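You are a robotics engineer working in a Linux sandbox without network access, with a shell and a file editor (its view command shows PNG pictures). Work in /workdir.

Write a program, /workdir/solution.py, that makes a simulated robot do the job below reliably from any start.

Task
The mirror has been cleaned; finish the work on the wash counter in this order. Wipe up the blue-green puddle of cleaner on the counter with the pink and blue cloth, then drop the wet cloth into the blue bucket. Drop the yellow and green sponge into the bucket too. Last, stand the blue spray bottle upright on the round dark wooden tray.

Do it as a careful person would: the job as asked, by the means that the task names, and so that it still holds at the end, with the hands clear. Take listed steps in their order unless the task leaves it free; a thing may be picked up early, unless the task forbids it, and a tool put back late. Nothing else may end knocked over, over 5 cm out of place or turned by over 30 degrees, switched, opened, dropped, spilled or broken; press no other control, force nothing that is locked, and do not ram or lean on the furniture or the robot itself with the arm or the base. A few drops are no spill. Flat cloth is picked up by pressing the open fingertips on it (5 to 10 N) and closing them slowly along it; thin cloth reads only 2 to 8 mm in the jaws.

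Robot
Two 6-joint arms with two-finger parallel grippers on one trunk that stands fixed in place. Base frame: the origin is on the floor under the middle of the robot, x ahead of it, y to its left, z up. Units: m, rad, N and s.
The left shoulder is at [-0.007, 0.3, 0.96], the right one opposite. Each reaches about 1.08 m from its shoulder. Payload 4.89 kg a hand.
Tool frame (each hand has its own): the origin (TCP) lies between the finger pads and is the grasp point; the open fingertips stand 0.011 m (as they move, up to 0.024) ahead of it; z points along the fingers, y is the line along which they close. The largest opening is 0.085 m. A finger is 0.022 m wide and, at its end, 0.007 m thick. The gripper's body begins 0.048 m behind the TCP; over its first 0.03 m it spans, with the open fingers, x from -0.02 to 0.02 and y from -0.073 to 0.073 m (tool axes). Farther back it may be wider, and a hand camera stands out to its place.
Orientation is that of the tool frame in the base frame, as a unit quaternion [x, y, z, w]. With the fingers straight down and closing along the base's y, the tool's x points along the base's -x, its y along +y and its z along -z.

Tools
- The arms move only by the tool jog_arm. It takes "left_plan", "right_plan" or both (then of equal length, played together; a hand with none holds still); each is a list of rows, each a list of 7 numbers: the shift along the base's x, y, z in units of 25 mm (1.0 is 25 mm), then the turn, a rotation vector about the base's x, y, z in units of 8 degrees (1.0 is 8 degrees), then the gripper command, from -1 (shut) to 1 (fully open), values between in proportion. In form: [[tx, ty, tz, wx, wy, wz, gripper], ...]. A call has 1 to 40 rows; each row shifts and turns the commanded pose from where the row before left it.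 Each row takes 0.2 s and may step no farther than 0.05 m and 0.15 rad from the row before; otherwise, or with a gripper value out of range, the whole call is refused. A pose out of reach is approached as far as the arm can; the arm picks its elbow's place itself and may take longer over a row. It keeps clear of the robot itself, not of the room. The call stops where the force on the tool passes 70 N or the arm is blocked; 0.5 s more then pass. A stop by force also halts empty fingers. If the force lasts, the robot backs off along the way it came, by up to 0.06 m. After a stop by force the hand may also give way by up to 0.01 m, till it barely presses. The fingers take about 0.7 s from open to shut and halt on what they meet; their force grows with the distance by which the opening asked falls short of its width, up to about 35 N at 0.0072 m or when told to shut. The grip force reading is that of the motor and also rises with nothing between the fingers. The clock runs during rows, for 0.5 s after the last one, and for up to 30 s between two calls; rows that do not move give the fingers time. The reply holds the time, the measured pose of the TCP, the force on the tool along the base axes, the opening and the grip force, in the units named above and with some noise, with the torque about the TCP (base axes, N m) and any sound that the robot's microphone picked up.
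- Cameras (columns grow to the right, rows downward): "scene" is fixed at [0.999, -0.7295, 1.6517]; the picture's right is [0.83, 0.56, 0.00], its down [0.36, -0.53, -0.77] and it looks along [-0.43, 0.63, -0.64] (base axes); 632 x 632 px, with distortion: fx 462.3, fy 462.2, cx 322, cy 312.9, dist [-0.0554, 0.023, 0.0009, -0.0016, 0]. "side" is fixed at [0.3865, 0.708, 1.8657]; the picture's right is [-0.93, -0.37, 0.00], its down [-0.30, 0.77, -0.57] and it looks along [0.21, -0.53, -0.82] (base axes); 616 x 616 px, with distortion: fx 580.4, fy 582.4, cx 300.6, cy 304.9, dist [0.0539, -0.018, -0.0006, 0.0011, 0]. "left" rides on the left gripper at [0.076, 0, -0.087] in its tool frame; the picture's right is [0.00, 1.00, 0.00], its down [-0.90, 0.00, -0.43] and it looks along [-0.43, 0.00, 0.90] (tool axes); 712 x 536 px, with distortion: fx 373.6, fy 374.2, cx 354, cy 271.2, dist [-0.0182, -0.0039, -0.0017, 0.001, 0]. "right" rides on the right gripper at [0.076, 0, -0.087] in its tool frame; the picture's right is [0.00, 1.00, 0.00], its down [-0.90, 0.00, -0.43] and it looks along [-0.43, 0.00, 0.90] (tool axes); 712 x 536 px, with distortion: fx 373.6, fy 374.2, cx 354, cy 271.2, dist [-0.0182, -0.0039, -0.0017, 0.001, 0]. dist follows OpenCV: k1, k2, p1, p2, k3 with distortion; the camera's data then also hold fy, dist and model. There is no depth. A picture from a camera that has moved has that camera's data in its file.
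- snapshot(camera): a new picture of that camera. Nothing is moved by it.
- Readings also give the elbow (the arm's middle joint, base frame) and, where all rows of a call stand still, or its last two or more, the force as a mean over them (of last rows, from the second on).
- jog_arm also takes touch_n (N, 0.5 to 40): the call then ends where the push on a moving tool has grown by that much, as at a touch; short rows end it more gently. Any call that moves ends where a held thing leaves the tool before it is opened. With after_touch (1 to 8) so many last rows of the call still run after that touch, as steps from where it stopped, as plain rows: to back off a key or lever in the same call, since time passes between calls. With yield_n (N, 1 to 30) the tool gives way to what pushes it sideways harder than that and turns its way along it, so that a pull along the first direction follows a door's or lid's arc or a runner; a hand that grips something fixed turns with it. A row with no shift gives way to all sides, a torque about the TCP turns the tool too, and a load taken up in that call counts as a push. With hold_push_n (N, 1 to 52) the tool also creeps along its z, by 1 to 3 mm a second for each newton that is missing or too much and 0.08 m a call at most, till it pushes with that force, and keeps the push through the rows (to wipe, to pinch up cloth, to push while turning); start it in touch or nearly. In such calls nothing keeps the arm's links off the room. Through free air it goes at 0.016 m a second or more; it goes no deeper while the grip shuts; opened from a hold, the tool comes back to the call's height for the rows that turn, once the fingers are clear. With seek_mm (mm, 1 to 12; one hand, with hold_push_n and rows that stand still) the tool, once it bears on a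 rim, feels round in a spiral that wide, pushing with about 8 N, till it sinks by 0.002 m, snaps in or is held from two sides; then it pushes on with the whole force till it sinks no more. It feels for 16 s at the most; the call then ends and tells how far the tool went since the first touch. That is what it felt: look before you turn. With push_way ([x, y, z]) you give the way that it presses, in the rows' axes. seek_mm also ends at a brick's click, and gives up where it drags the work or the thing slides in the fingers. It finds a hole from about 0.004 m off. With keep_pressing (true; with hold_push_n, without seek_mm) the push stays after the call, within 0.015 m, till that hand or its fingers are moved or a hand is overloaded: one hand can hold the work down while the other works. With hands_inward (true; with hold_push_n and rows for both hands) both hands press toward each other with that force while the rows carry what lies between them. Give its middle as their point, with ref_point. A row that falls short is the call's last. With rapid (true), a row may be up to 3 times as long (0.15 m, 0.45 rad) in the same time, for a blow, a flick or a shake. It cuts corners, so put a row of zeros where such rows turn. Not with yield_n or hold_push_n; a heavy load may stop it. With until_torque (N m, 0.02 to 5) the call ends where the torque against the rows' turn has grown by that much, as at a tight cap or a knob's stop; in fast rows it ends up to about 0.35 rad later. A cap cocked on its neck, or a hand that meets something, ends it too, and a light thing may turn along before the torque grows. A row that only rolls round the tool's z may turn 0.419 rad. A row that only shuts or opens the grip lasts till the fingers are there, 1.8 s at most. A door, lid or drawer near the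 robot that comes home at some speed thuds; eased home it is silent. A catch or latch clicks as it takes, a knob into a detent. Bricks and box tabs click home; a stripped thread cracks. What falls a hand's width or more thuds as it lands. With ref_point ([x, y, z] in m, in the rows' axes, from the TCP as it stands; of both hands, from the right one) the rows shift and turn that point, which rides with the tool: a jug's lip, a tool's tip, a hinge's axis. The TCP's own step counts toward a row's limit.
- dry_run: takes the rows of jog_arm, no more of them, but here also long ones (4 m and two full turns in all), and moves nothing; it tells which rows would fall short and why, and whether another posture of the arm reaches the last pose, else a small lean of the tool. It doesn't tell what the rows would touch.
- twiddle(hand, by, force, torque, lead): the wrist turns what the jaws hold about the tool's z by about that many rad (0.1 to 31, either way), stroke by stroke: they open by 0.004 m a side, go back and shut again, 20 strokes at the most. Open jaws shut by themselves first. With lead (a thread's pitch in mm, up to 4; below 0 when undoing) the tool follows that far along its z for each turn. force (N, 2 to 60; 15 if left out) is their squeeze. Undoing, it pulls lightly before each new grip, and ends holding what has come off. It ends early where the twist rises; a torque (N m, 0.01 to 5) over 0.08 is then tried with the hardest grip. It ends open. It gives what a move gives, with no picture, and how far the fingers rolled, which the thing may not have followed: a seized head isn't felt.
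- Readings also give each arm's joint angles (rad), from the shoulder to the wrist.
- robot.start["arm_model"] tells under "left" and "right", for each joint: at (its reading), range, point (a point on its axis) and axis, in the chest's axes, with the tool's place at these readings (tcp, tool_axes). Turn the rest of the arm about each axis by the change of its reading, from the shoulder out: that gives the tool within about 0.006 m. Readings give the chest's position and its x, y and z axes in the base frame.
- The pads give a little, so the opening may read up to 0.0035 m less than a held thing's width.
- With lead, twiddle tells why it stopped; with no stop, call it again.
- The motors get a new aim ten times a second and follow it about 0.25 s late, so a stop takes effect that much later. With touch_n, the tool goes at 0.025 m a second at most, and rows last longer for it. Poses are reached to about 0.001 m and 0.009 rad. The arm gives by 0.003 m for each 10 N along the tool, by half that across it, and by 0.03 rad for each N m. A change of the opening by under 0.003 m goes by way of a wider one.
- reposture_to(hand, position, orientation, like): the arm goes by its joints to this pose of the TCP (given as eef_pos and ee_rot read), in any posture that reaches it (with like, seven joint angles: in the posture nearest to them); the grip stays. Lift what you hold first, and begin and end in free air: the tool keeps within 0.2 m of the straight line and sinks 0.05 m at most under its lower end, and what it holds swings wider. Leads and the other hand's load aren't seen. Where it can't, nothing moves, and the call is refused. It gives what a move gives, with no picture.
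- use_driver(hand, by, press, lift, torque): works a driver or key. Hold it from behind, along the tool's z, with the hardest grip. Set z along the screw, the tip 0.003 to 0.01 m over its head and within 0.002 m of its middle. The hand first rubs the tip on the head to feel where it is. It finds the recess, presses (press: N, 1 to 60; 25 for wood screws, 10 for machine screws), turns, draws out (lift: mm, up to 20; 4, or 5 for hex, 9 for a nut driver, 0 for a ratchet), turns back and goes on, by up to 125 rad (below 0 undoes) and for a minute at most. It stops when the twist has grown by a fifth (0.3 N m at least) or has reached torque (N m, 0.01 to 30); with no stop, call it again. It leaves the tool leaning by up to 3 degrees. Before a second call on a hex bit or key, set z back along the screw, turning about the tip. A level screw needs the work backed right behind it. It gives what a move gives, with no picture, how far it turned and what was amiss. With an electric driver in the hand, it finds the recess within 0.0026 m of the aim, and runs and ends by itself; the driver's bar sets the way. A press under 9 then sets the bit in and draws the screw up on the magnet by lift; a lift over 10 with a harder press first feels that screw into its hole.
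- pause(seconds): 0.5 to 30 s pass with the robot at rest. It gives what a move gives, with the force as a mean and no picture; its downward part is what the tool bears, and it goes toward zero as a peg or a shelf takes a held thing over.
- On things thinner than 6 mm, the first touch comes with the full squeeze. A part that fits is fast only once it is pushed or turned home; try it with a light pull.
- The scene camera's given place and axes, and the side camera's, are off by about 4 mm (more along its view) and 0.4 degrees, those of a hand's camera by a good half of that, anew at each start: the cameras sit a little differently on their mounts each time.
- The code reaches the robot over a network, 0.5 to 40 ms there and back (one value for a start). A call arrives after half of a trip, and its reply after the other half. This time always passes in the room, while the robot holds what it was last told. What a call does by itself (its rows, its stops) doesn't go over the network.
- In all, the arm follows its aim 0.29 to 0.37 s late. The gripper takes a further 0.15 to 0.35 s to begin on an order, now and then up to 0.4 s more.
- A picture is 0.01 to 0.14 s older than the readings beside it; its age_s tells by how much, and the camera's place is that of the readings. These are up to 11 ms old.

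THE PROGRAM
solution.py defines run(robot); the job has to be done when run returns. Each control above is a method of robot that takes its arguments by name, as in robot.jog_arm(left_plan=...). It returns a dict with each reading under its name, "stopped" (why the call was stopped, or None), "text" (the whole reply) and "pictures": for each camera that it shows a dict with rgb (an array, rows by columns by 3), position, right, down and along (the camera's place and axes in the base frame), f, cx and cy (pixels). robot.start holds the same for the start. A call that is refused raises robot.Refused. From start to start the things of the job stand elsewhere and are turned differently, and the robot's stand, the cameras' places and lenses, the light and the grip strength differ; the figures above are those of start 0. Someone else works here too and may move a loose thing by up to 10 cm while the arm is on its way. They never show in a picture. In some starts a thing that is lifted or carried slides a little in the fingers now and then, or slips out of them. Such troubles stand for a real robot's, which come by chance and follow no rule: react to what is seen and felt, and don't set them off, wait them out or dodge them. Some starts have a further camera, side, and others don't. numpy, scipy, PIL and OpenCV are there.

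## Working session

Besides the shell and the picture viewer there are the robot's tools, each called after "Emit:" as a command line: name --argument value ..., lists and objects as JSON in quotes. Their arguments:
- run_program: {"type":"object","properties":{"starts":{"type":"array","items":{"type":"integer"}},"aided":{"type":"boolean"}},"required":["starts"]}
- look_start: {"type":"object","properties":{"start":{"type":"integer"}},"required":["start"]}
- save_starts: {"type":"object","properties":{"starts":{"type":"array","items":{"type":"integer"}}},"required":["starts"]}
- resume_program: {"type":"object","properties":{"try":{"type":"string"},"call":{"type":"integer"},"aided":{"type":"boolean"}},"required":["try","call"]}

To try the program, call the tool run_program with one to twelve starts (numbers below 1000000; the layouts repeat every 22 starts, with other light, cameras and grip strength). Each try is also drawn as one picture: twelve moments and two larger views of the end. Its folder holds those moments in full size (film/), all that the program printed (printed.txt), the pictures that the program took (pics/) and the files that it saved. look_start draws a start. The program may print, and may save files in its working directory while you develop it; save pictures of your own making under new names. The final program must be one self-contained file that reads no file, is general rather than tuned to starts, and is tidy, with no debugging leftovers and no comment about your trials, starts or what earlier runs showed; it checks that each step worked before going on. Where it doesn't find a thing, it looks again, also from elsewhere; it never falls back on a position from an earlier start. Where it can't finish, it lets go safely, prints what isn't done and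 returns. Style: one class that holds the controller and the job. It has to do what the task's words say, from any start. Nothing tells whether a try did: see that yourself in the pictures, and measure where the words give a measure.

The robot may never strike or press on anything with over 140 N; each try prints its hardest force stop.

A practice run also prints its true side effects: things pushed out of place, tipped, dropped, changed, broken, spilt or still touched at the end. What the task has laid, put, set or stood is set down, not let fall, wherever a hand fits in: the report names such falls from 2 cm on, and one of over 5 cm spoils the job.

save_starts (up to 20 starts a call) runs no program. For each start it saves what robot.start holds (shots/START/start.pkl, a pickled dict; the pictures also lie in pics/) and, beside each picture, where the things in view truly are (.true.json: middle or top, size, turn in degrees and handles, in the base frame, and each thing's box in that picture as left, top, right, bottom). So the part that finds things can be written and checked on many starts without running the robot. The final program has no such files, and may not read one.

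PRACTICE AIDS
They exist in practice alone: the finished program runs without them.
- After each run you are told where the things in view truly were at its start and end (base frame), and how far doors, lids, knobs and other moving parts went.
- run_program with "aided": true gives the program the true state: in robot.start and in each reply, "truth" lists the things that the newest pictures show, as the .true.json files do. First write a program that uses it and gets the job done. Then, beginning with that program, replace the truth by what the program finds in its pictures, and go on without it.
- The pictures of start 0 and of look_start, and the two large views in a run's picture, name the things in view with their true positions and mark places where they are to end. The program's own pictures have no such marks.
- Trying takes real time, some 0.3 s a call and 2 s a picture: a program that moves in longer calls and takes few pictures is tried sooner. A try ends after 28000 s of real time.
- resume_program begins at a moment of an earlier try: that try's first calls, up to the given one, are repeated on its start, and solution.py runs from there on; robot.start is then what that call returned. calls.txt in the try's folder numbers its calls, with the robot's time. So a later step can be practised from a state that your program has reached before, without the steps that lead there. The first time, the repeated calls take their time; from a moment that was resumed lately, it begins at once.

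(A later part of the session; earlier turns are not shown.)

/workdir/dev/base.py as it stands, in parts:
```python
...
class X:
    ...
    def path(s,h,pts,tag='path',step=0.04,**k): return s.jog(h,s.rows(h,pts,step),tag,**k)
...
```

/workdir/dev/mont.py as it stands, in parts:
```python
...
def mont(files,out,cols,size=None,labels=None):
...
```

View /workdir/view/a.png

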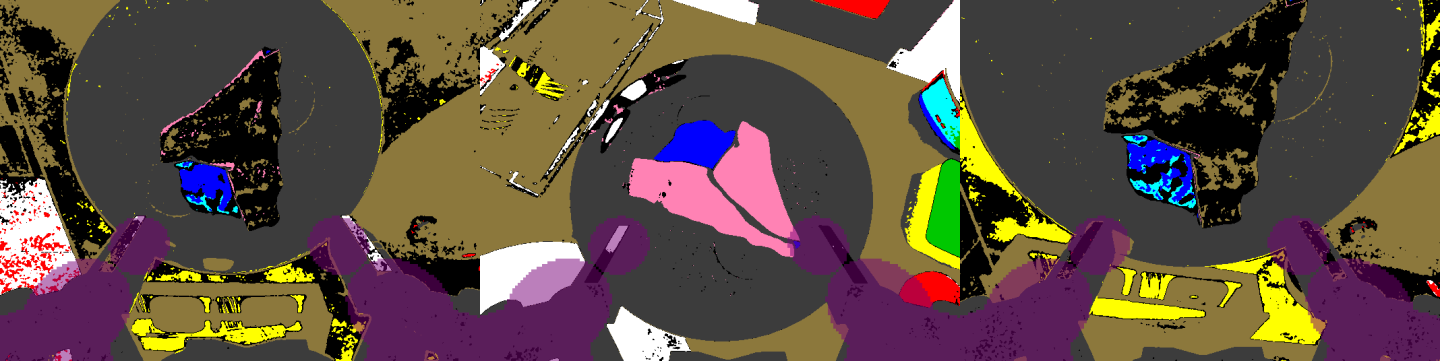

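```bash
cd /workdir && wc -l dev/*.py && cat dev/core.py
```

```text
   58 dev/base.py
   19 dev/cam.py
  435 dev/core.py
    6 dev/data.py
   16 dev/dbg_fit.py
   17 dev/e1.py
   12 dev/e2.py
   16 dev/e3.py
    8 dev/e4.py
    4 dev/e5.py
   80 dev/job.py
   56 dev/kin.py
   17 dev/log.py
   11 dev/mont.py
   92 dev/per.py
   16 dev/replay.py
    6 dev/show.py
    9 dev/summ.py
   25 dev/t_col.py
    9 dev/t_kin.py
   17 dev/t_per.py
   24 dev/t_tight.py
   23 dev/t_tight2.py
  976 total
"""Wipe up the puddle, drop the cloth and the sponge into the bucket, stand the spray on the tray.

A hand pose is six numbers: the TCP, the turn about the vertical, and the lean of the fingers
about the hand's own two level axes. A thing's place on the counter is (x, y, turn).
"""
import cv2
import numpy as np
from scipy.spatial.transform import Rotation

UP = np.array([0.0, 0.0, 1.0])
FINGERS_DOWN = np.diag([-1.0, 1.0, -1.0])
COUNTER_Z = 0.8
SEARCH_X, SEARCH_Y = (0.36, 1.1), (-0.5, 0.62)
BUCKET_HEIGHT, BUCKET_FOOT_RADIUS, BUCKET_RIM_RADIUS = 0.265, 0.094, 0.135
TRAY_RADIUS, TRAY_RIM_HEIGHT, TRAY_FLOOR_HEIGHT = 0.151, 0.03, 0.005
SPONGE_SIZE = np.array([0.09, 0.06, 0.032])
BOTTLE_HEIGHT = 0.27
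HEAD_CORNERS = np.array([[-0.044, -0.0125, 0.24], [0.032, 0.0125, BOTTLE_HEIGHT]])

LEFT_WATCH = np.array([0.38, 0.14, 1.42, -0.17, 0.14, 0.0])
LEFT_ASIDE = np.array([0.34, 0.50, 1.42, -0.45, 0.17, 0.0])
RIGHT_WATCH = np.array([0.48, -0.20, 1.42, 0.0, 0.15, 0.0])


class WashCounterJob:
    def __init__(self, robot):
        self.robot = robot
        self.reading = robot.start
        self.fixed_cameras = [c for c in ("scene", "side") if c in robot.start["pictures"]]
        self.rng = np.random.default_rng(1)
        self.grip = {"left": 1.0, "right": 1.0}
        self.place = {}
        self.load = np.zeros((0, 4))
        self.counter_colour = {}
        self.views = []
        self.shoulder = {hand: np.add(robot.start["chest position"], model["point"][0])
                         for hand, model in robot.start["arm_model"].items()}

    # ------------------------------------------------------------------ geometry

    @staticmethod
    def unit(v):
        return v / np.linalg.norm(v, axis=-1, keepdims=True)

    @staticmethod
    def tool_axes(poses):
        """Rotation matrices of the tool for an array of hand poses."""
        zero = np.zeros(len(poses))
        turn = Rotation.from_rotvec(np.c_[zero, zero, poses[:, 3]])
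        lean = Rotation.from_rotvec(np.c_[poses[:, 5], -poses[:, 4], zero])
        return (turn * lean).as_matrix() @ FINGERS_DOWN

    @staticmethod
    def circle(radius, z, count=36):
        t = np.linspace(0, 2 * np.pi, count, endpoint=False)
        return np.c_[radius * np.cos(t), radius * np.sin(t), np.full(count, z)]

    @staticmethod
    def placed(points, places):
        """Points of a thing in the base frame, for each of its possible places."""
        c, s = np.cos(places[:, 2:3]), np.sin(places[:, 2:3])
        x, y, z = points.T
        return np.stack([places[:, :1] + c * x - s * y, places[:, 1:2] + s * x + c * y,
                         COUNTER_Z + z + 0 * c], -1)

    @staticmethod
    def box_distance(points, place, middle_z, half, rounding):
        x, y = points[..., 0] - place[0], points[..., 1] - place[1]
        c, s = np.cos(place[2]), np.sin(place[2])
        local = (c * x + s * y, c * y - s * x, points[..., 2] - COUNTER_Z - middle_z)
        outside = [np.maximum(np.abs(q) - h + rounding, 0) for q, h in zip(local, half)]
        return np.sqrt(sum(q * q for q in outside)) - rounding

    def pose(self, hand="right"):
        """The measured hand pose, its turn taken within half a turn of the arm's direction."""
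        position = np.array(self.reading[hand + "_eef_pos"])
        frame = Rotation.from_quat(self.reading[hand + "_ee_rot"]).as_matrix() @ FINGERS_DOWN
        axis = np.cross(frame[2], UP)
        size = np.linalg.norm(axis)
        lean = axis / max(size, 1e-9) * np.arctan2(size, frame[2, 2])
        level = frame @ Rotation.from_rotvec(lean).as_matrix().T
        base, *_, roll = self.reading[hand + "_joint angles"]
        near = (base - roll) * (1 if hand == "right" else -1)
        turn = near + (np.arctan2(level[1, 0], level[0, 0]) - near + np.pi) % (2 * np.pi) - np.pi
        return np.r_[position, turn, -lean[1], lean[0]]

    # ------------------------------------------------------------------ model of the arm

    def body(self, hand, poses):
        """Balls that enclose the arm, its hand and its load: centres, radii, which of them are
        fingers or load, and whether each pose is well within the joints' ranges."""
        shoulder, side = self.shoulder[hand], 1 if hand == "right" else -1
        axes = self.tool_axes(poses)
        wrist3 = poses[:, :3] - 0.242 * axes[:, :, 2]
        out = wrist3 - shoulder
        heading = np.arctan2(out[:, 1], out[:, 0]) - side * np.arcsin(
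            np.minimum(0.134 / np.hypot(out[:, 0], out[:, 1]), 1))
        ahead = np.c_[np.cos(heading), np.sin(heading), 0 * heading]
        inward = side * np.cross(UP, ahead)
        link = side * np.cross(axes[:, :, 2], inward)
        bend = np.linalg.norm(link, axis=1)
        link /= bend[:, None]
        wrist2 = wrist3 - 0.1 * link
        wrist1 = wrist2 - 0.127 * inward
        forward, rise = ((wrist1 - shoulder) * ahead).sum(1), wrist1[:, 2] - shoulder[2]
        span = np.hypot(forward, rise)
        lift = np.arctan2(rise, forward) + np.arccos(
            np.clip((0.425 ** 2 + span ** 2 - 0.392 ** 2) / (0.85 * span), -1, 1))
        elbow = shoulder + 0.425 * (np.cos(lift)[:, None] * ahead + np.sin(lift)[:, None] * UP)
        roll = np.arctan2((axes[:, :, 1] * link).sum(1), -(axes[:, :, 0] * link).sum(1))
        in_range = (span < 0.805) & (span > 0.25) & (forward > 0.1) & (bend > 0.45) & (abs(roll) < 2.85)

        limbs = [((shoulder + elbow) / 2 + 0.138 * inward, elbow + 0.138 * inward, 4, 0.062),
                 (elbow + 0.16 * inward, elbow + 0.02 * inward, 3, 0.065),
                 (elbow + 0.007 * inward, wrist1, 12, 0.057),
                 (wrist1 - 0.01 * inward, wrist2, 5, 0.052),
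                 (wrist2 - 0.01 * link, wrist3, 4, 0.05)]
        arm = np.stack([a + t * (b - a) for a, b, n, _ in limbs for t in np.linspace(0, 1, n)], 1)
        half = self.reading[hand + "_gripper_width"] / 2
        palm = [(0, 0, -0.255, 0.05), (0, 0, -0.215, 0.05), (0, 0, -0.18, 0.043), (0, 0, -0.14, 0.043),
                (0, 0, -0.105, 0.043), (-0.045, 0, -0.11, 0.025), (0.055, 0, -0.12, 0.015),
                (0.082, 0, -0.1, 0.026)]
        palm += [ball for s in (-1, 1) for ball in ((0, s * 0.047, -0.085, 0.024),
                                                    (0, s * (0.025 + 0.7 * half), -0.055, 0.021))]
        tips = [ball for s in (-1, 1) for ball in ((0, s * (half + 0.012), -0.028, 0.016),
                                                   (0, s * (half + 0.003), 0.005, 0.013))]
        tool = np.vstack([palm, tips] + ([self.load] if hand == "right" else []))
        centres = np.concatenate([arm, poses[:, None, :3] + tool[:, :3] @ axes.transpose(0, 2, 1)], 1)
        radii = np.r_[[r for *_, n, r in limbs for _ in range(n)], tool[:, 3]]
        return centres, radii, np.arange(len(radii)) >= arm.shape[1] + len(palm), in_range

    def distances(self, points):
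        """The distance of points from each thing that the arm could meet."""
        height = points[..., 2] - COUNTER_Z
        found = {"counter": height + 0.008,
                 "toiletries": np.hypot(np.maximum(1.06 - points[..., 0], 0), np.maximum(height - 0.07, 0))}
        for name, place in self.place.items():
            off = np.hypot(points[..., 0] - place[0], points[..., 1] - place[1])
            if name == "bottle":
                found[name] = np.minimum(
                    self.box_distance(points, place, 0.07, (0.053, 0.029, 0.1), 0.02),
                    self.box_distance(points, place, 0.22, (0.057, 0.017, 0.05), 0.005))
            elif name == "bucket":
                level = np.clip(height, 0, BUCKET_HEIGHT)
                wall = np.interp(level, [0, 0.2, BUCKET_HEIGHT], [0.09, 0.122, 0.136])
                found[name] = np.hypot(off - wall, height - level) - 0.012
            elif name == "tray":
                found[name] = np.hypot(off - TRAY_RADIUS + 0.01, height - TRAY_RIM_HEIGHT + 0.015) - 0.012
            elif name == "sponge":
                found[name] = self.box_distance(points, place, SPONGE_SIZE[2] / 2, SPONGE_SIZE / 2, 0.003)
        return found

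    def clearance(self, poses, touching=(), hand="right"):
        """The smallest gap to the room and to the other arm at each pose; -1 out of reach.
        The fingers and their load may come up to the things named in touching."""
        shape = np.shape(poses)[:-1]
        centres, radii, tips, in_range = self.body(hand, np.reshape(poses, (-1, 6)))
        gap = np.full(len(centres), 0.15)
        for name, distance in self.distances(centres).items():
            counted = ~tips if name in touching else slice(None)
            gap = np.minimum(gap, (distance - radii)[:, counted].min(1))
        other = "left" if hand == "right" else "right"
        others, other_radii, *_ = self.body(other, self.pose(other)[None])
        near, far = centres[:, ::2], others[0, 1::2]
        squares = (near ** 2).sum(-1)[..., None] + (far ** 2).sum(-1) - 2 * near @ far.T
        between = np.sqrt(np.abs(squares)) - radii[::2, None] - other_radii[1::2]
        gap = np.minimum(gap, between.min((1, 2)) - 0.03)
        return np.where(in_range, gap, -1.0).reshape(shape)

    # ------------------------------------------------------------------ moving

    @staticmethod
    def length(steps):
        """How far the hand's parts go, at most, in these steps of pose."""
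        return np.linalg.norm(steps[..., :3], axis=-1) + 0.25 * np.linalg.norm(steps[..., 3:], axis=-1)

    def route(self, goal, touching=(), hand="right", upright=False):
        """Way points to goal that keep the whole arm clear. With upright the lean is kept."""
        start = self.pose(hand)
        ends = self.clearance(np.array([start, goal]), touching, hand)
        shares = np.linspace(0, 1, 14)[:, None]

        def rate(vias):
            corners = np.concatenate([np.tile(start, (len(vias), 1, 1)), vias,
                                      np.tile(goal, (len(vias), 1, 1))], 1)
            legs = np.diff(corners, axis=1)
            poses = (corners[:, :-1, None] + shares * legs[:, :, None]).reshape(len(vias), -1, 6)
            wanted = np.minimum(ends[0] + 0.2 * self.length(poses - start),
                                ends[1] + 0.2 * self.length(poses - goal))
            gap = self.clearance(poses, touching, hand)
            lack = np.maximum(np.minimum(wanted, 0.05) - gap, 0)
            safe = (gap >= np.minimum(wanted - 0.006, 0.012)).all(1)
            return self.length(legs).sum(1) + 20 * (lack.max(1) + lack.mean(1)) + 5 * ~safe, safe

        best = np.array([start + t * (goal - start) for t in (1 / 3, 2 / 3)])
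        straight = self.length(goal - start)
        cost, safe = rate(best[None])
        if safe[0] and cost[0] < straight + 0.05:
            return [goal]
        free = np.array([1, 1, 1, 1, not upright, not upright], float)
        spread = free * [0.09, 0.09, 0.09, 0.3, 0.25, 0.25]
        for round_ in range(12):
            vias = best + self.rng.normal(size=(70, 2, 6)) * spread * 0.7 ** (round_ if safe[0] else round_ / 6)
            if round_ == 0:
                shares_ = self.rng.uniform([[0], [0.6]], [[0.4], [1]], (70, 2, 1))
                vias = start + shares_ * (goal - start) + 0.4 * (vias - best)
                vias[..., 2] = np.maximum(vias[..., 2], self.rng.uniform(0.95, 1.35, (70, 1)))
            vias[0] = best
            cost, safe = rate(vias)
            best, safe = vias[cost.argmin()], safe[[cost.argmin()]]
            if safe[0] and round_ >= 4:
                return [*best, goal]
        raise RuntimeError("there is no clear way for the arm")

    def rows(self, corners, hand="right", step=0.04, touching=None):
        """Rows through the corners, at most step long. With touching they are eased at both
        ends and shortened where the arm passes close to something."""
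        corners = np.array([self.pose(hand), *corners])
        marks = np.r_[0, np.cumsum(self.length(np.diff(corners, axis=0)) + 1e-9)]

        def along(where):
            return np.stack([np.interp(where, marks, c) for c in corners.T], -1)

        fine = np.linspace(0, marks[-1], int(marks[-1] / 0.005) + 2)
        stride = np.full(len(fine), step)
        if touching is not None:
            from_corner = np.abs(fine[:, None] - marks).min(1)
            gap = self.clearance(along(fine), touching, hand)
            from_end = np.minimum(fine, marks[-1] - fine)
            stride = np.minimum.reduce([stride, np.maximum(0.5 * gap + 0.3 * from_corner, 0.01),
                                        0.008 + 0.6 * from_end])
        turning = np.linalg.norm(np.gradient(along(fine)[:, 3:], fine, axis=0), axis=1)
        count = np.r_[0, np.cumsum(np.diff(fine) * np.maximum(1 / stride, turning / 0.125)[1:])]
        poses = along(np.interp(np.linspace(0, count[-1], int(count[-1]) + 2), count, fine))
        frames = Rotation.from_matrix(self.tool_axes(poses))
        turns = (frames[1:] * frames[:-1].inv()).as_rotvec()
        return np.c_[np.diff(poses[:, :3], axis=0) / 0.025, turns / np.radians(8),
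                     np.full(len(turns), self.grip[hand])]

    def jog(self, rows, hand="right", **options):
        """Play the rows; returns why they were stopped, or None."""
        for part in np.array_split(rows, -(-len(rows) // 40)):
            self.reading = self.robot.jog_arm(**{hand + "_plan": part.tolist()}, **options)
            if self.reading["stopped"]:
                break
        return self.reading["stopped"]

    def travel(self, goal, touching=(), hand="right", step=0.04, upright=False):
        corners = self.route(goal, touching, hand, upright)
        return self.jog(self.rows(corners, hand, step, touching), hand)

    def set_grip(self, value, steps=1, **options):
        values = np.r_[np.linspace(self.grip["right"], value, steps + 1)[1:], value, value]
        self.grip["right"] = value
        return self.jog(np.c_[np.zeros((len(values), 6)), values], **options)

    # ------------------------------------------------------------------ pictures

    @staticmethod
    def rays(view, pixels):
        lens = np.array([[view["f"], 0, view["cx"]], [0, view["fy"], view["cy"]], [0, 0, 1]])
        flat = cv2.undistortPoints(pixels.reshape(-1, 1, 2).astype(float), lens, view["dist"])
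        flat = flat.reshape(pixels.shape)
        return flat[..., :1] * view["right"] + flat[..., 1:] * view["down"] + view["along"]

    @staticmethod
    def sample(view, image, points):
        """The image's values where an array (rows, columns, 3) of points appears; 0 outside it."""
        q = (points - view["position"]) @ np.array([view["right"], view["down"], view["along"]]).T
        depth = np.maximum(q[..., 2], 1e-3)
        x, y = np.clip(q[..., 0] / depth, -1.3, 1.3), np.clip(q[..., 1] / depth, -1.3, 1.3)
        k1, k2, p1, p2, k3 = view["dist"]
        r2 = x * x + y * y
        gain = 1 + r2 * (k1 + r2 * (k2 + r2 * k3))
        u = view["f"] * (x * gain + 2 * p1 * x * y + p2 * (r2 + 2 * x * x)) + view["cx"]
        v = view["fy"] * (y * gain + 2 * p2 * x * y + p1 * (r2 + 2 * y * y)) + view["cy"]
        return cv2.remap(image, u.astype(np.float32), v.astype(np.float32), cv2.INTER_LINEAR)

    def describe(self, camera, picture):
        """Sort a picture's pixels by colour, taken against the counter's own colour in it,
        and mark those that the robot itself covers."""
        view = {"fy": picture["f"], "dist": np.zeros(5), **picture, "camera": camera}
        for key in ("position", "right", "down", "along", "dist"):
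            view[key] = np.asarray(view[key], float)
        light = np.log(cv2.GaussianBlur(view["rgb"].astype(np.float32), (0, 0), 0.8) + 4)
        colour = np.dstack([light[..., 0] - light[..., 1], light[..., 2] - light[..., 1], light[..., 1]])
        height, width = colour.shape[:2]
        row, column = np.mgrid[2:height:4, 2:width:4]
        rays = self.unit(self.rays(view, np.dstack([column, row])))
        hidden = np.zeros(row.shape, bool)
        for hand in ("left", "right"):
            centres, radii, *_ = self.body(hand, self.pose(hand)[None])
            own = len(radii) - (len(self.load) if hand == "right" else 0)
            to_ball, radii = centres[0, :own] - view["position"], radii[:own]
            squares, depth = (to_ball ** 2).sum(1), rays @ to_ball.T
            hidden |= ((depth > 0) & (squares - depth ** 2 < radii ** 2) & (squares > (radii + 0.005) ** 2)).any(-1)
        spot = view["position"] + rays * (COUNTER_Z - view["position"][2]) / np.minimum(rays[..., 2:], -1e-6)
        coarse = colour[row, column]
        counter = (~hidden & (abs(spot[..., 0] - 0.75) < 0.33) & (abs(spot[..., 1] - 0.15) < 0.5)
                   & (coarse[..., 1] < -0.2) & (coarse[..., 0] > -0.1) & (coarse[..., 2] > 3.3))
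        if counter.sum() > 400 or camera not in self.counter_colour:
            self.counter_colour[camera] = np.median(coarse[counter], 0)
        red, blue, bright = np.moveaxis(colour - self.counter_colour[camera], -1, 0)
        view["hidden"] = cv2.resize(hidden.astype(np.uint8), (width, height), interpolation=cv2.INTER_NEAREST) > 0
        view["is"] = {
            "counter": (abs(red) < 0.12) & (abs(blue) < 0.17) & (bright > -0.9),
            "blue": (blue > 0.6) & (red < -0.2),
            "bluish": (blue > 0.4) & (red < -0.08),
            "teal": (red < -0.55) & (blue > 0.12) & (blue < 0.6),
            "green": (red < -0.35) & (blue < 0.12),
            "yellow": (abs(red) < 0.15) & (blue < -0.22),
            "white": (abs(red + 0.085) < 0.07) & (abs(blue - 0.29) < 0.1) & (bright > -0.4),
            "pink": (red > 0.03) & (blue > 0.2) & (bright > -0.95),
            "dark": (bright < -0.9) & (red > -0.15),
            "wet": (red < -0.15) & (red > -0.38) & (blue > 0.02) & (blue < 0.3) & (bright > -1.0)}
        return view

    def look(self, *cameras):
        self.views = [self.describe(c, self.robot.snapshot(camera=c)["pictures"][c]) for c in cameras]

    @staticmethod
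    def colour_mask(view, colours):
        mask = np.zeros_like(view["hidden"])
        for colour in colours:
            mask |= view["is"][colour]
        return mask & ~view["hidden"]

    # ------------------------------------------------------------------ finding things

    def shape(self, name):
        """A thing's parts, the telling ones first: points on each, their colours, and colours
        that may stand before them. A halo of points just outside it marks its edge."""
        if name == "bucket":
            def wall(offset):
                return np.vstack([self.circle(np.interp(t, [0, 1], [BUCKET_FOOT_RADIUS, BUCKET_RIM_RADIUS]) + offset,
                                              t * BUCKET_HEIGHT, 37) for t in (0.02, 0.25, 0.5, 0.75, 0.99)])
            return [(wall(-0.002), ["blue", "bluish"], ["dark", "white"])], wall(0.014)
        if name == "tray":
            rings = [self.circle(TRAY_RADIUS - 0.005, TRAY_RIM_HEIGHT - 0.002, 49), self.circle(0.12, 0.015, 25)]
            return ([(np.vstack(rings), ["dark"], ["pink", "blue", "teal"])],
                    self.circle(TRAY_RADIUS + 0.008, TRAY_RIM_HEIGHT, 49))
        if name == "sponge":
            top = [(x, y, 1) for x in np.linspace(-0.48, 0.48, 11) for y in np.linspace(-0.47, 0.47, 7)]
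            edge = [(x, y, 1) for x in np.linspace(-0.55, 0.55, 11) for y in np.linspace(-0.57, 0.57, 7)
                    if max(abs(x), abs(y)) > 0.5]
            return [(top * SPONGE_SIZE, ["green"], ["blue", "teal"])], edge * SPONGE_SIZE
        body = np.vstack([self.circle(1, z, 13) * [np.interp(z, [0.1, 0.115, 0.14, 0.185], [0.052, 0.049, 0.036, 0.013]),
                                                   np.interp(z, [0.1, 0.14, 0.185], [0.028, 0.023, 0.013]), 1]
                          for z in np.arange(0.008, 0.205, 0.016)])
        collar = np.vstack([self.circle(0.015, z, 13) for z in (0.212, 0.224)])
        nozzle = [(x, y, z) for x in (-0.056, -0.052, -0.048) for y in (-0.005, 0, 0.005) for z in (0.256, 0.266)]
        trigger = [(x, y, z) for x, z in ((-0.037, 0.236), (-0.041, 0.222), (-0.042, 0.208)) for y in (-0.004, 0, 0.004)]
        head = [(x, y, z) for x in np.linspace(-0.042, 0.026, 9) for y in (-0.011, 0.011) for z in (0.247, 0.258, 0.268)]
        return ([(body[body[:, 2] > 0.1], ["blue", "bluish"], ["teal"]),
                 (np.array(head), ["white"], ["teal"]),
                 (np.array(nozzle), ["teal"], []),
                 (np.vstack([collar, trigger]), ["teal"], []),
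                 (body[body[:, 2] < 0.1], ["blue", "bluish", "teal"], ["white"])],
                body[body[:, 2] > 0.05] * [1.2, 1.35, 1])

    @staticmethod
    def behind_head(view, points, places):
        """Which of the bottle's points its own head hides from the camera, at each place."""
        x, y, z = (view["position"] - np.c_[places[:, :2], np.full(len(places), COUNTER_Z)]).T
        c, s = np.cos(places[:, 2]), np.sin(places[:, 2])
        sight = np.c_[c * x + s * y, c * y - s * x, z][:, None] - points + 1e-9
        low, high = (HEAD_CORNERS[0] - points) / sight, (HEAD_CORNERS[1] - points) / sight
        return np.maximum(np.minimum(low, high).max(-1), 0) < np.maximum(low, high).min(-1)

    def fit(self, name, near=None):
        """The place at which a thing's shape best matches the newest views, and the share of its
        visible points that match there (0 if too little of it shows)."""
        parts, halo = self.shape(name)
        terms = []
        for view in self.views:
            weight = 1.0 if view["camera"] in self.grip else 0.3
            for index, (points, colours, covers) in enumerate(parts):
                hit = self.colour_mask(view, colours)
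                miss = ~(hit | self.colour_mask(view, covers) | view["hidden"])
                terms.append((view, np.dstack([hit, miss]) * weight, points, index))
            clear = ~(self.colour_mask(view, parts[0][1]) | view["hidden"])
            terms.append((view, np.dstack([clear, 0 * clear]) * weight, halo, len(parts)))
        terms = [(view, cv2.GaussianBlur(image.astype(np.float32), (0, 0), 1.0), *rest) for view, image, *rest in terms]

        def tally(places, thin=1, first=len(parts) + 1):
            counts = np.zeros((first, len(places), 2))
            for view, image, points, index in terms:
                if index < first:
                    found = self.sample(view, image, self.placed(points[::thin], places))
                    if name == "bottle" and index != 1 and first > 2:
                        found[self.behind_head(view, points[::thin], places)] = 0
                    counts[index] += found.mean(1)
            return counts

        def score(places, thin=1):
            counts = tally(places, thin)
            hits, misses = np.moveaxis(counts[:-1], -1, 0)
            return ((np.sqrt(hits) - 0.7 * misses).mean(0) - 0.3 * misses[0]
                    + 0.3 * counts[-1, :, 0] * np.minimum(hits[0], 1))

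        turns = {"bottle": np.arange(24), "sponge": np.arange(12)}.get(name, np.zeros(1)) * np.pi / 12
        step = 0.02 if len(turns) == 1 else 0.01

        def climb(places, rounds, thin):
            for round_ in rounds:
                best = places[score(places, thin).argmax()]
                spread = np.array([0.8 * step, 0.8 * step, 0.25 * (len(turns) > 1)]) * 0.7 ** round_
                places = np.vstack([best, best + self.rng.normal(size=(60, 3)) * spread])
            return places[score(places, thin).argmax()]

        ranges = (SEARCH_X, SEARCH_Y) if near is None else [(c - 0.14, c + 0.14) for c in near[:2]]
        grid = np.stack(np.meshgrid(*[np.arange(*r, step) for r in ranges], 0.0), -1).reshape(-1, 3)
        likely = (tally(grid, 4, min(len(parts), 2)) @ [1.0, -0.1]).min(0)
        peaks = []
        for _ in range(4 if near is None else 2):
            off = np.linalg.norm(grid - grid[likely.argmax()], axis=1)
            seeds = np.array([(x, y, turn) for x, y, _ in grid[off < 2.1 * step] for turn in turns])
            peaks += [climb(half, range(4), 2) for half in (seeds[seeds[:, 2] < 3], seeds[seeds[:, 2] >= 3]) if len(half)]
            likely[off < 5 * step] = -np.inf
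        best = climb(np.array(peaks), range(2, 10), 1)
        hits, misses = tally(best[None])[:-1, 0].T
        shown = hits.mean() > 0.25 and (name != "bottle" or hits[2] + hits[3] > 0.15)
        return best, shown * hits.sum() / (hits.sum() + misses.sum() + 1e-9)

    def flat_patches(self, colours, against, height, thinnest=0.008):
        """Patches of these colours in a level plane, the largest first, as points 2 mm apart."""
        points = np.stack(np.meshgrid(np.arange(*SEARCH_X, 0.002), np.arange(*SEARCH_Y, 0.002),
                                      COUNTER_Z + height), -1)[:, :, 0]
        votes = sum(self.sample(view, self.colour_mask(view, colours).astype(np.float32)
                                - self.colour_mask(view, against), points)
                    * (1.0 if view["camera"] in self.grip else 0.6) for view in self.views)
        brush = np.ones((round(thinnest / 0.002),) * 2, np.uint8)
        mask = cv2.morphologyEx((votes > 0.3).astype(np.uint8), cv2.MORPH_OPEN, brush)
        count, labels = cv2.connectedComponents(mask)
        return sorted((points[labels == k] for k in range(1, count)), key=len, reverse=True)
```

```bash
cd /workdir && cat dev/job.py dev/log.py dev/e5.py dev/replay.py dev/t_per.py dev/show.py dev/data.py dev/mont.py; ls runs
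```

```text
    # ------------------------------------------------------------------ choosing postures

    def best_posture(self, make, low, high, cost, touching=(), enough=0.035):
        """Search the numbers between low and high for those whose hand poses, make(numbers),
        keep the arm clear at the least cost. Returns these poses and their smallest gap."""
        low, high = np.array(low, float), np.array(high, float)
        numbers = self.rng.uniform(low, high, (1500, len(low)))
        for round_ in range(5):
            poses = make(numbers)
            gap = self.clearance(poses, touching).min(1)
            order = np.argsort(cost(numbers, poses) - np.minimum(gap, enough))
            best = poses[order[0]], gap[order[0]]
            numbers = np.repeat(numbers[order[:8]], 30, axis=0)
            numbers[1:] += self.rng.normal(size=numbers[1:].shape) * (high - low) * 0.05 * 0.6 ** round_
            numbers = np.clip(numbers, low, high)
        return best

    def backed_off(self, poses, back, up=0.0):
        """The poses drawn back along the fingers and raised."""
        shift = up * UP - back * self.tool_axes(poses)[:, :, 2]
        return poses + np.c_[shift, 0 * shift]

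    def effort(self, poses):
        """A small price on leaning the hand and on turning it far."""
        first = poses[:, 0]
        return 0.025 * (first[:, 4] ** 2 + first[:, 5] ** 2) + 0.002 * abs(first[:, 3] - self.pose()[3])

    def survey(self):
        self.travel(LEFT_WATCH, hand="left")
        self.travel(RIGHT_WATCH)
        self.look("right", "left")
        for name in ("bucket", "tray", "bottle", "sponge"):
            self.place[name], match = self.fit(name)
            print(name, self.place[name], match)
        self.puddle = self.flat_patches(["wet"], ["counter"], 0.0)[0]
        print("puddle", self.puddle.mean(0), len(self.puddle))

    def find_cloth(self, near):
        patches = self.flat_patches(["pink"], ["counter", "dark", "white"], 0.02)
        pink = min((p for p in patches if len(p) > 200), key=lambda p: np.linalg.norm(p.mean(0)[:2] - near[:2]))
        return pink

    def take_cloth(self):
        middle = self.find_cloth(self.place["tray"]).mean(0)

        def make(numbers):
            pinch = np.c_[np.tile(middle, (len(numbers), 1)), numbers, 0 * numbers[:, 0]]
            return np.stack([self.backed_off(pinch, 0.1, 0.05), self.backed_off(pinch, 0.0, 0.04), pinch], 1)

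        poses, gap = self.best_posture(make, (-2.8, -0.95), (3.6, 0.95), lambda n, p: self.effort(p), ("counter", "tray"), 0.03)
        print("cloth", poses[-1], gap)
        self.travel(poses[0])
        self.look("right")
        print("cloth again", self.find_cloth(middle).mean(0))
        self.jog(self.rows(poses[1:2], touching=("counter", "tray")))
        self.jog(self.rows([poses[2] - [0, 0, 0.02, 0, 0, 0]], step=0.005), touch_n=4)
        self.set_grip(-1, 10, hold_push_n=6, push_way=[0, 0, -1])
        self.jog(self.rows([self.pose() + [0, 0, 0.06, 0, 0, 0], poses[0] + [0, 0, 0.02, 0, 0, 0]], step=0.02))
        self.load = np.array([(x, 0, 0.03, 0.03) for x in (-0.05, 0, 0.05)])

    def wipe(self, offsets, press=5):
        middle = self.puddle.mean(0) + [0, 0, 0.03]
        spots = np.vstack([middle + [*offsets[0], 0.09], middle + np.c_[offsets, np.zeros(len(offsets))]])

        def make(numbers):
            return np.concatenate([np.tile(spots, (len(numbers), 1, 1)), np.repeat(numbers[:, None], len(spots), 1)], 2)

        load, self.load = self.load, self.load[:0]
        poses, gap = self.best_posture(make, (-2.8, -0.95, -0.9), (3.6, 0.95, 0.9), lambda n, p: self.effort(p), ("counter",), 0.03)
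        self.load = load
        print("wipe", poses[-1], gap)
        self.travel(poses[0])
        self.jog(self.rows([poses[1] + [0, 0, 0.03, 0, 0, 0]], step=0.02))
        self.jog(self.rows([poses[1] - [0, 0, 0.03, 0, 0, 0]], step=0.005), touch_n=3)
        self.look("left", "scene")
        poses[:, 2] = self.pose()[2]
        self.jog(self.rows(poses[2:], step=0.012), hold_push_n=press, push_way=[0, 0, -1])
        self.look("left", "scene")
        self.jog(self.rows([self.pose() + [0, 0, 0.09, 0, 0, 0]], step=0.02))


import time, pickle
np.set_printoptions(precision=3, suppress=True, linewidth=170)
class Logged:
    def __init__(s, r): s.r=r; s.start=r.start; s.Refused=r.Refused; s.n=0
    def __getattr__(s, name):
        def call(**k):
            t=time.time(); st=getattr(s.r,name)(**k); s.n+=1
            if 'truth' in st: s.truth=st['truth']
            if name!='snapshot' and 'clock' in st:
                h='left' if 'left_plan' in k and 'right_plan' not in k else 'right'
                o={a:b for a,b in k.items() if 'plan' not in a and a!='push_way'}
                ex=[l for l in st['text'].split('\n') if not l.startswith(('left','right','chest','clock','stopped in'))]
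                print(f"#{s.n} {h[0]}{len(k.get(h+'_plan',[]))} t={st['clock']} ({time.time()-t:.0f}s) {st[h+'_eef_pos']} F={st[h+'_wrist_force']} T={st[h+'_wrist_torque']} w={st[h+'_gripper_width']} {o or ''} {(st['stopped'] or '')[:110]} {ex or ''}")
            return st
        return call
def run(robot):
    j=WashCounterJob(Logged(robot)); j.survey(); j.take_cloth(); j.look('right','scene','side')
    j.wipe(np.array([(0,0.04),(0,-0.015),(0.025,0),(0,0.025),(-0.025,0),(0,-0.015)]))
    j.travel(np.array([0.7,-0.1,1.25,0,0.3,0])); j.look('right','left','scene')
import sys,types,json,glob,pickle; sys.path.insert(0,'/workdir/dev')
import numpy as np, cv2
from scipy.spatial.transform import Rotation
from cam import load
from data import start
def job_for(cls,paths):
    """a job whose views are these saved pictures (the hand's pose is taken from its camera)"""
    d,_=start(0); j=cls(types.SimpleNamespace(start=d)); j.reading=dict(d); j.reading['left_eef_pos']=[0.3,0.6,1.5]; j.reading['right_eef_pos']=[0.2,-0.6,1.5]
    pics=[(p.split('_')[-1],load(p)) for p in paths]
    for cam,c in pics:
        if cam in('left','right'):
            C=np.array([[0,1,0],[-0.9018,0,-0.432],[-0.432,0,0.9018]]).T
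            R=Rotation.from_matrix(np.array([c['right'],c['down'],c['along']]).T@C.T)
            j.reading[cam+'_ee_rot']=R.as_quat(); j.reading[cam+'_eef_pos']=c['position']-R.apply([0.076,0,-0.087])
    j.views=[j.describe(cam,c) for cam,c in pics]
    return j
import sys,time,pickle,glob,types; sys.path.insert(0,'dev')
from core import *; from data import *
np.set_printoptions(precision=3,suppress=True,linewidth=170)
def test(s,d,T,cams,st):
    j=WashCounterJob(types.SimpleNamespace(start=st)); j.reading=d; t0=time.time()
    j.views=[j.describe(c,d['pictures'][c]) for c in cams]
    tb=T['glass cleaner spray']; c=np.array(T['sponge']['corners']); e=c[1]-c[0] if np.linalg.norm(c[1]-c[0])>np.linalg.norm(c[2]-c[1]) else c[2]-c[1]
    w=lambda a,p=360:round((a+p/2)%p-p/2); o='%2d '%s; bad=False
    for n,tr,yaw,per in(('bottle',tb['centre'],tb['yaw'],360),('bucket',T['bucket']['centre'],0,1),('tray',T['round tray']['top'],0,1),('sponge',T['sponge']['centre'],np.degrees(np.arctan2(e[1],e[0])),180)):
        b,q=j.fit(n); er=(b[:2]-tr[:2])*1000; ey=w(np.degrees(b[2])-yaw,per); o+='| %s %3d %3d %3d %.2f '%(n[:3],*er,ey,q)
        bad|=np.hypot(*er)>12 or abs(ey)>8 or q<0.68
    return o+'%.1fs'%(time.time()-t0),bad
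for s in (0,7,13,19):
    st,T=start(s); from base import tool; d={**st,**pickle.load(open(f'runs/006_start{s}/survey.pkl','rb')),'left_eef_pos':[0.43,0.25,1.42],'left_ee_rot':tool(-20,8,-20).as_quat(),'right_eef_pos':[0.49,-0.17,1.42],'right_ee_rot':tool(0,10,0).as_quat()}; print(test(s,d,T,('right','left'),st)[0])
for s in range(40):
    d,T=start(s); o,bad=test(s,d,T,sys.argv[1:],d)
    if bad: print(o)
import numpy as np, cv2
def masks(v):
    im=np.zeros_like(v['rgb'])
    for k,col in dict(counter=(60,120,140),dark=(60,60,60),blue=(255,0,0),teal=(255,255,0),green=(0,200,0),yellow=(0,255,255),white=(255,255,255),pink=(180,130,255),wet=(0,0,255)).items(): im[v['is'][k]]=col
    im[v['hidden']]=im[v['hidden']]//2+np.array([60,0,60],np.uint8)
    return im
import pickle, json, glob, numpy as np
def start(s):
    d=pickle.load(open(f'/workdir/shots/{s}/start.pkl','rb')); T={}
    for f in glob.glob(f'/workdir/shots/{s}/pics/*.true.json'):
        for t in json.load(open(f))['things']: T.setdefault(t['name'],{}).update(t)
    return d,T
import sys, cv2, numpy as np
def mont(files,out,cols,size=None,labels=None):
    ims=[]
    for i,f in enumerate(files):
        im=cv2.imread(f) if isinstance(f,str) else f
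        if size: im=cv2.resize(im,size,interpolation=cv2.INTER_AREA)
        im=im.copy()
        if labels: cv2.putText(im,str(labels[i]),(4,18),0,0.6,(0,255,255),2)
        ims.append(im)
    while len(ims)%cols: ims.append(np.zeros_like(ims[0]))
    cv2.imwrite(out,np.vstack([np.hstack(ims[i:i+cols]) for i in range(0,len(ims),cols)]))
003_start0
004_start0
005_start5
006_start0
006_start13
006_start19
006_start7
007_start15
007_start9
```

View /workdir/start0/pics/000_scene.png

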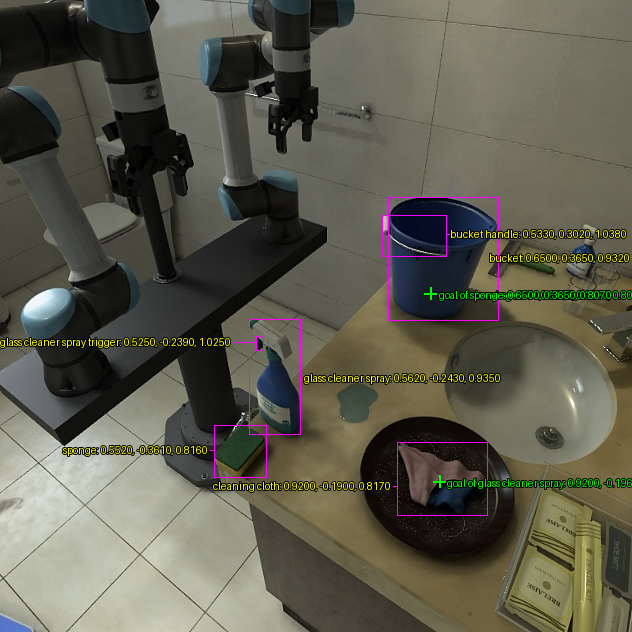

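```bash
cd /workdir && ls runs/007_start9/pics runs/007_start15/pics runs/003_start0/pics runs/004_start0/pics runs/005_start5/pics | grep -v json | tr '\n' ' '; cat runs/007_start9/printed.txt; cat shots/0/pics/*scene.true.json | head -c 3000; cat dev/cam.py
```

```text
runs/003_start0/pics: 000_left.png 000_right.png 000_scene.png 000_side.png 003_right.png 006_right.png 009_right.png 011_right.png 012_scene.png 013_side.png 016_right.png 017_scene.png 020_right.png 021_scene.png 023_right.png 024_scene.png 026_right.png 027_scene.png 028_side.png 029_left.png  runs/004_start0/pics: 030_left.png 032_left.png 036_right.png 037_left.png 038_scene.png 040_right.png 041_left.png 042_scene.png 044_right.png 045_left.png 046_scene.png  runs/005_start5/pics: 000_left.png 000_right.png 000_scene.png 000_side.png 003_right.png 006_right.png 009_right.png 031_scene.png 032_side.png  runs/007_start15/pics: 000_left.png 000_right.png 000_scene.png 000_side.png 004_right.png 005_left.png 008_right.png  runs/007_start9/pics: 000_left.png 000_right.png 000_scene.png 000_side.png 003_right.png 004_left.png 007_right.png 013_right.png 014_scene.png 015_side.png 020_left.png 021_scene.png 023_left.png 024_scene.png 028_right.png 029_left.png 030_scene.png #1 l8 t=2.3 (3s) [0.3804, 0.1396, 1.4192] F=[-0.2, -0.6, 0.5] T=[0.03, -0.02, 0.01] w=0.0851   
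#2 r9 t=4.7 (3s) [0.4784, -0.2007, 1.4183] F=[-0.1, 0.4, 0.2] T=[0.0, -0.01, -0.01] w=0.0853   
bucket [0.591 0.337 0.   ] 0.9946076079502589
tray [ 0.877 -0.117  0.   ] 0.7708443570389221
bottle [ 0.651 -0.291  2.309] 0.750154502387853
sponge [ 0.642 -0.169  1.502] 0.8908517255356374
puddle [ 0.631 -0.047  0.8  ] 1824
cloth [ 0.871 -0.1    0.82   1.985 -0.786  0.   ] 0.01520396168478217
#5 r33 t=14.7 (12s) [0.8443, -0.0337, 0.9417] F=[-0.2, -0.2, -0.4] T=[-0.01, -0.02, 0.02] w=0.0853   
cloth again [ 0.896 -0.078  0.82 ]
#7 r6 t=16.7 (3s) [0.872, -0.1004, 0.8616] F=[-1.1, -0.5, 0.1] T=[0.04, 0.04, 0.0] w=0.0853   
#8 r13 t=19.1 (13s) [0.8713, -0.1006, 0.8263] F=[-0.5, 0.1, 2.4] T=[-0.04, 0.14, -0.06] w=0.0853 {'touch_n': 4} stopped in row 10 (right hand): the force on the tool changed by as much as was asked; the commanded pose now  
#9 r12 t=24.8 (75s) [0.8707, -0.1008, 0.8353] F=[-0.6, -1.1, 7.0] T=[-0.1, 0.0, -0.04] w=0.0094 {'hold_push_n': 6}  
#10 r8 t=27.1 (36s) [0.8425, -0.0346, 0.9586] F=[0.0, 0.0, -0.1] T=[0.0, -0.02, -0.03] w=0.0094   
wipe [ 0.631 -0.062  0.83   1.985 -0.253 -0.039] 0.0302767127396718
#14 r12 t=30.9 (35s) [0.6316, -0.0074, 0.9194] F=[0.0, -0.1, -0.2] T=[-0.01, -0.02, -0.07] w=0.0094   
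#15 r3 t=32.2 (15s) [0.6313, -0.0059, 0.8602] F=[0.2, -0.5, 0.1] T=[-0.04, -0.01, -0.03] w=0.0094   
#16 r13 t=34.0 (26s) [0.6307, -0.0081, 0.84] F=[-0.4, 0.9, 1.0] T=[-0.01, 0.05, -0.06] w=0.0094 {'touch_n': 3} stopped in row 7 (right hand): the force on the tool changed by as much as was asked; the commanded pose now l 
#19 r16 t=38.1 (65s) [0.6305, -0.0616, 0.8321] F=[-1.9, -0.1, 5.5] T=[0.03, 0.09, -0.07] w=0.0094 {'hold_push_n': 5}  
#22 r5 t=40.0 (25s) [0.6316, -0.0627, 0.9203] F=[0.5, 0.8, -0.2] T=[0.0, 0.0, -0.05] w=0.0094   
#23 r25 t=45.6 (78s) [0.7006, -0.1004, 1.2514] F=[-0.6, 0.0, -0.2] T=[-0.03, -0.04, 0.17] w=0.0091   
{"time_s": 0.0, "things": [{"name": "cleaning cloth", "centre": [0.92, -0.19, 0.817], "corners": [[0.986, -0.23, 0.81], [1.0, -0.134, 0.807], [0.821, -0.157, 0.813], [0.897, -0.256, 0.821]], "top_z": 0.834, "box": [397, 442, 487, 515]}, {"name": "bucket", "centre": [0.65, 0.365, 0.932], "size": [0.28, 0.276, 0.265], "yaw": -62.0, "tilt": 0, "foot_top_z": [0.8, 1.065], "box": [388, 197, 498, 320]}, {"name": "sponge", "centre": [0.552, -0.361, 0.816], "corners": [[0.583, -0.405, 0.817], [0.581, -0.315, 0.829], [0.521, -0.317, 0.803], [0.523, -0.407, 0.803]], "top_z": 0.832, "box": [214, 425, 266, 477]}, {"name": "glass cleaner spray", "centre": [0.562, -0.243, 0.935], "size": [0.111, 0.058, 0.27], "yaw": -6.0, "tilt": 0, "foot_top_z": [0.8, 1.07], "box": [249, 319, 300, 434]}, {"name": "round tray", "top": [0.92, -0.196, 0.805], "size": [0.17, 0.17], "yaw": -177.0}, {"name": "glass cleaner spray trigger", "centre": [0.525, -0.239, 1.025], "handles": [[0.518, -0.238, 1.02]], "moves": "turns", "axis": [-0.11, -0.99, 0.0], "pivot": [0.529, -0.239, 1.048], "now": -0.0, "shut_open": [0.0, 20.0], "box": [256, 336, 263, 350]}, {"name": "bucket handle",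 "centre": [0.533, 0.302, 1.038], "handles": [[0.522, 0.296, 1.037]], "moves": "turns", "axis": [0.48, -0.88, 0.0], "pivot": [0.65, 0.365, 1.045], "now": 93.0, "shut_open": [93.0, -93.0], "box": [382, 215, 446, 256]}]}import numpy as np, cv2, json
def load(path):
    d=json.load(open(path+'.json')); d={k:(np.array(v,float) if isinstance(v,list) else v) for k,v in d.items()}
    d['rgb']=cv2.imread(path+'.png')[...,::-1].copy(); return d
def project(c,P):
    q=(np.asarray(P,float)-c['position'])@np.array([c['right'],c['down'],c['along']]).T
    x,y=q[...,0]/q[...,2],q[...,1]/q[...,2]
    k1,k2,p1,p2,k3=c['dist']; r2=x*x+y*y; g=1+k1*r2+k2*r2*r2+k3*r2**3
    return np.stack([c['f']*(x*g+2*p1*x*y+p2*(r2+2*x*x))+c['cx'],c['fy']*(y*g+p1*(r2+2*y*y)+2*p2*x*y)+c['cy']],-1)
def rays(c,uv):
    K=np.array([[c['f'],0,c['cx']],[0,c['fy'],c['cy']],[0,0,1]])
    n=cv2.undistortPoints(np.asarray(uv,float).reshape(-1,1,2),K,c['dist']).reshape(-1,2)
    return n[:,:1]*c['right']+n[:,1:]*c['down']+c['along']
def plane(c,uv,z):
    d=rays(c,uv); return c['position']+d*((z-c['position'][2])/d[:,2:])
def ortho(c,z,x0,x1,y0,y1,res=0.001):
    X,Y=np.meshgrid(np.arange(x0,x1,res),np.arange(y0,y1,res),indexing='ij')
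    uv=project(c,np.stack([X,Y,0*X+z],-1)).astype(np.float32)
    return cv2.remap(c['rgb'],uv[...,0],uv[...,1],cv2.INTER_LINEAR)
```

```bash
cd /workdir && python3 - <<'E'
import sys; sys.path.insert(0,'dev')
from mont import mont
mont(['runs/007_start15/pics/004_right.png','runs/007_start15/pics/008_right.png','runs/007_start9/pics/007_right.png','runs/003_start0/pics/011_right.png','runs/007_start9/pics/029_left.png','runs/007_start9/pics/028_right.png'],'view/a.png',3,(534,402))
E
```

```text
(no output)
```

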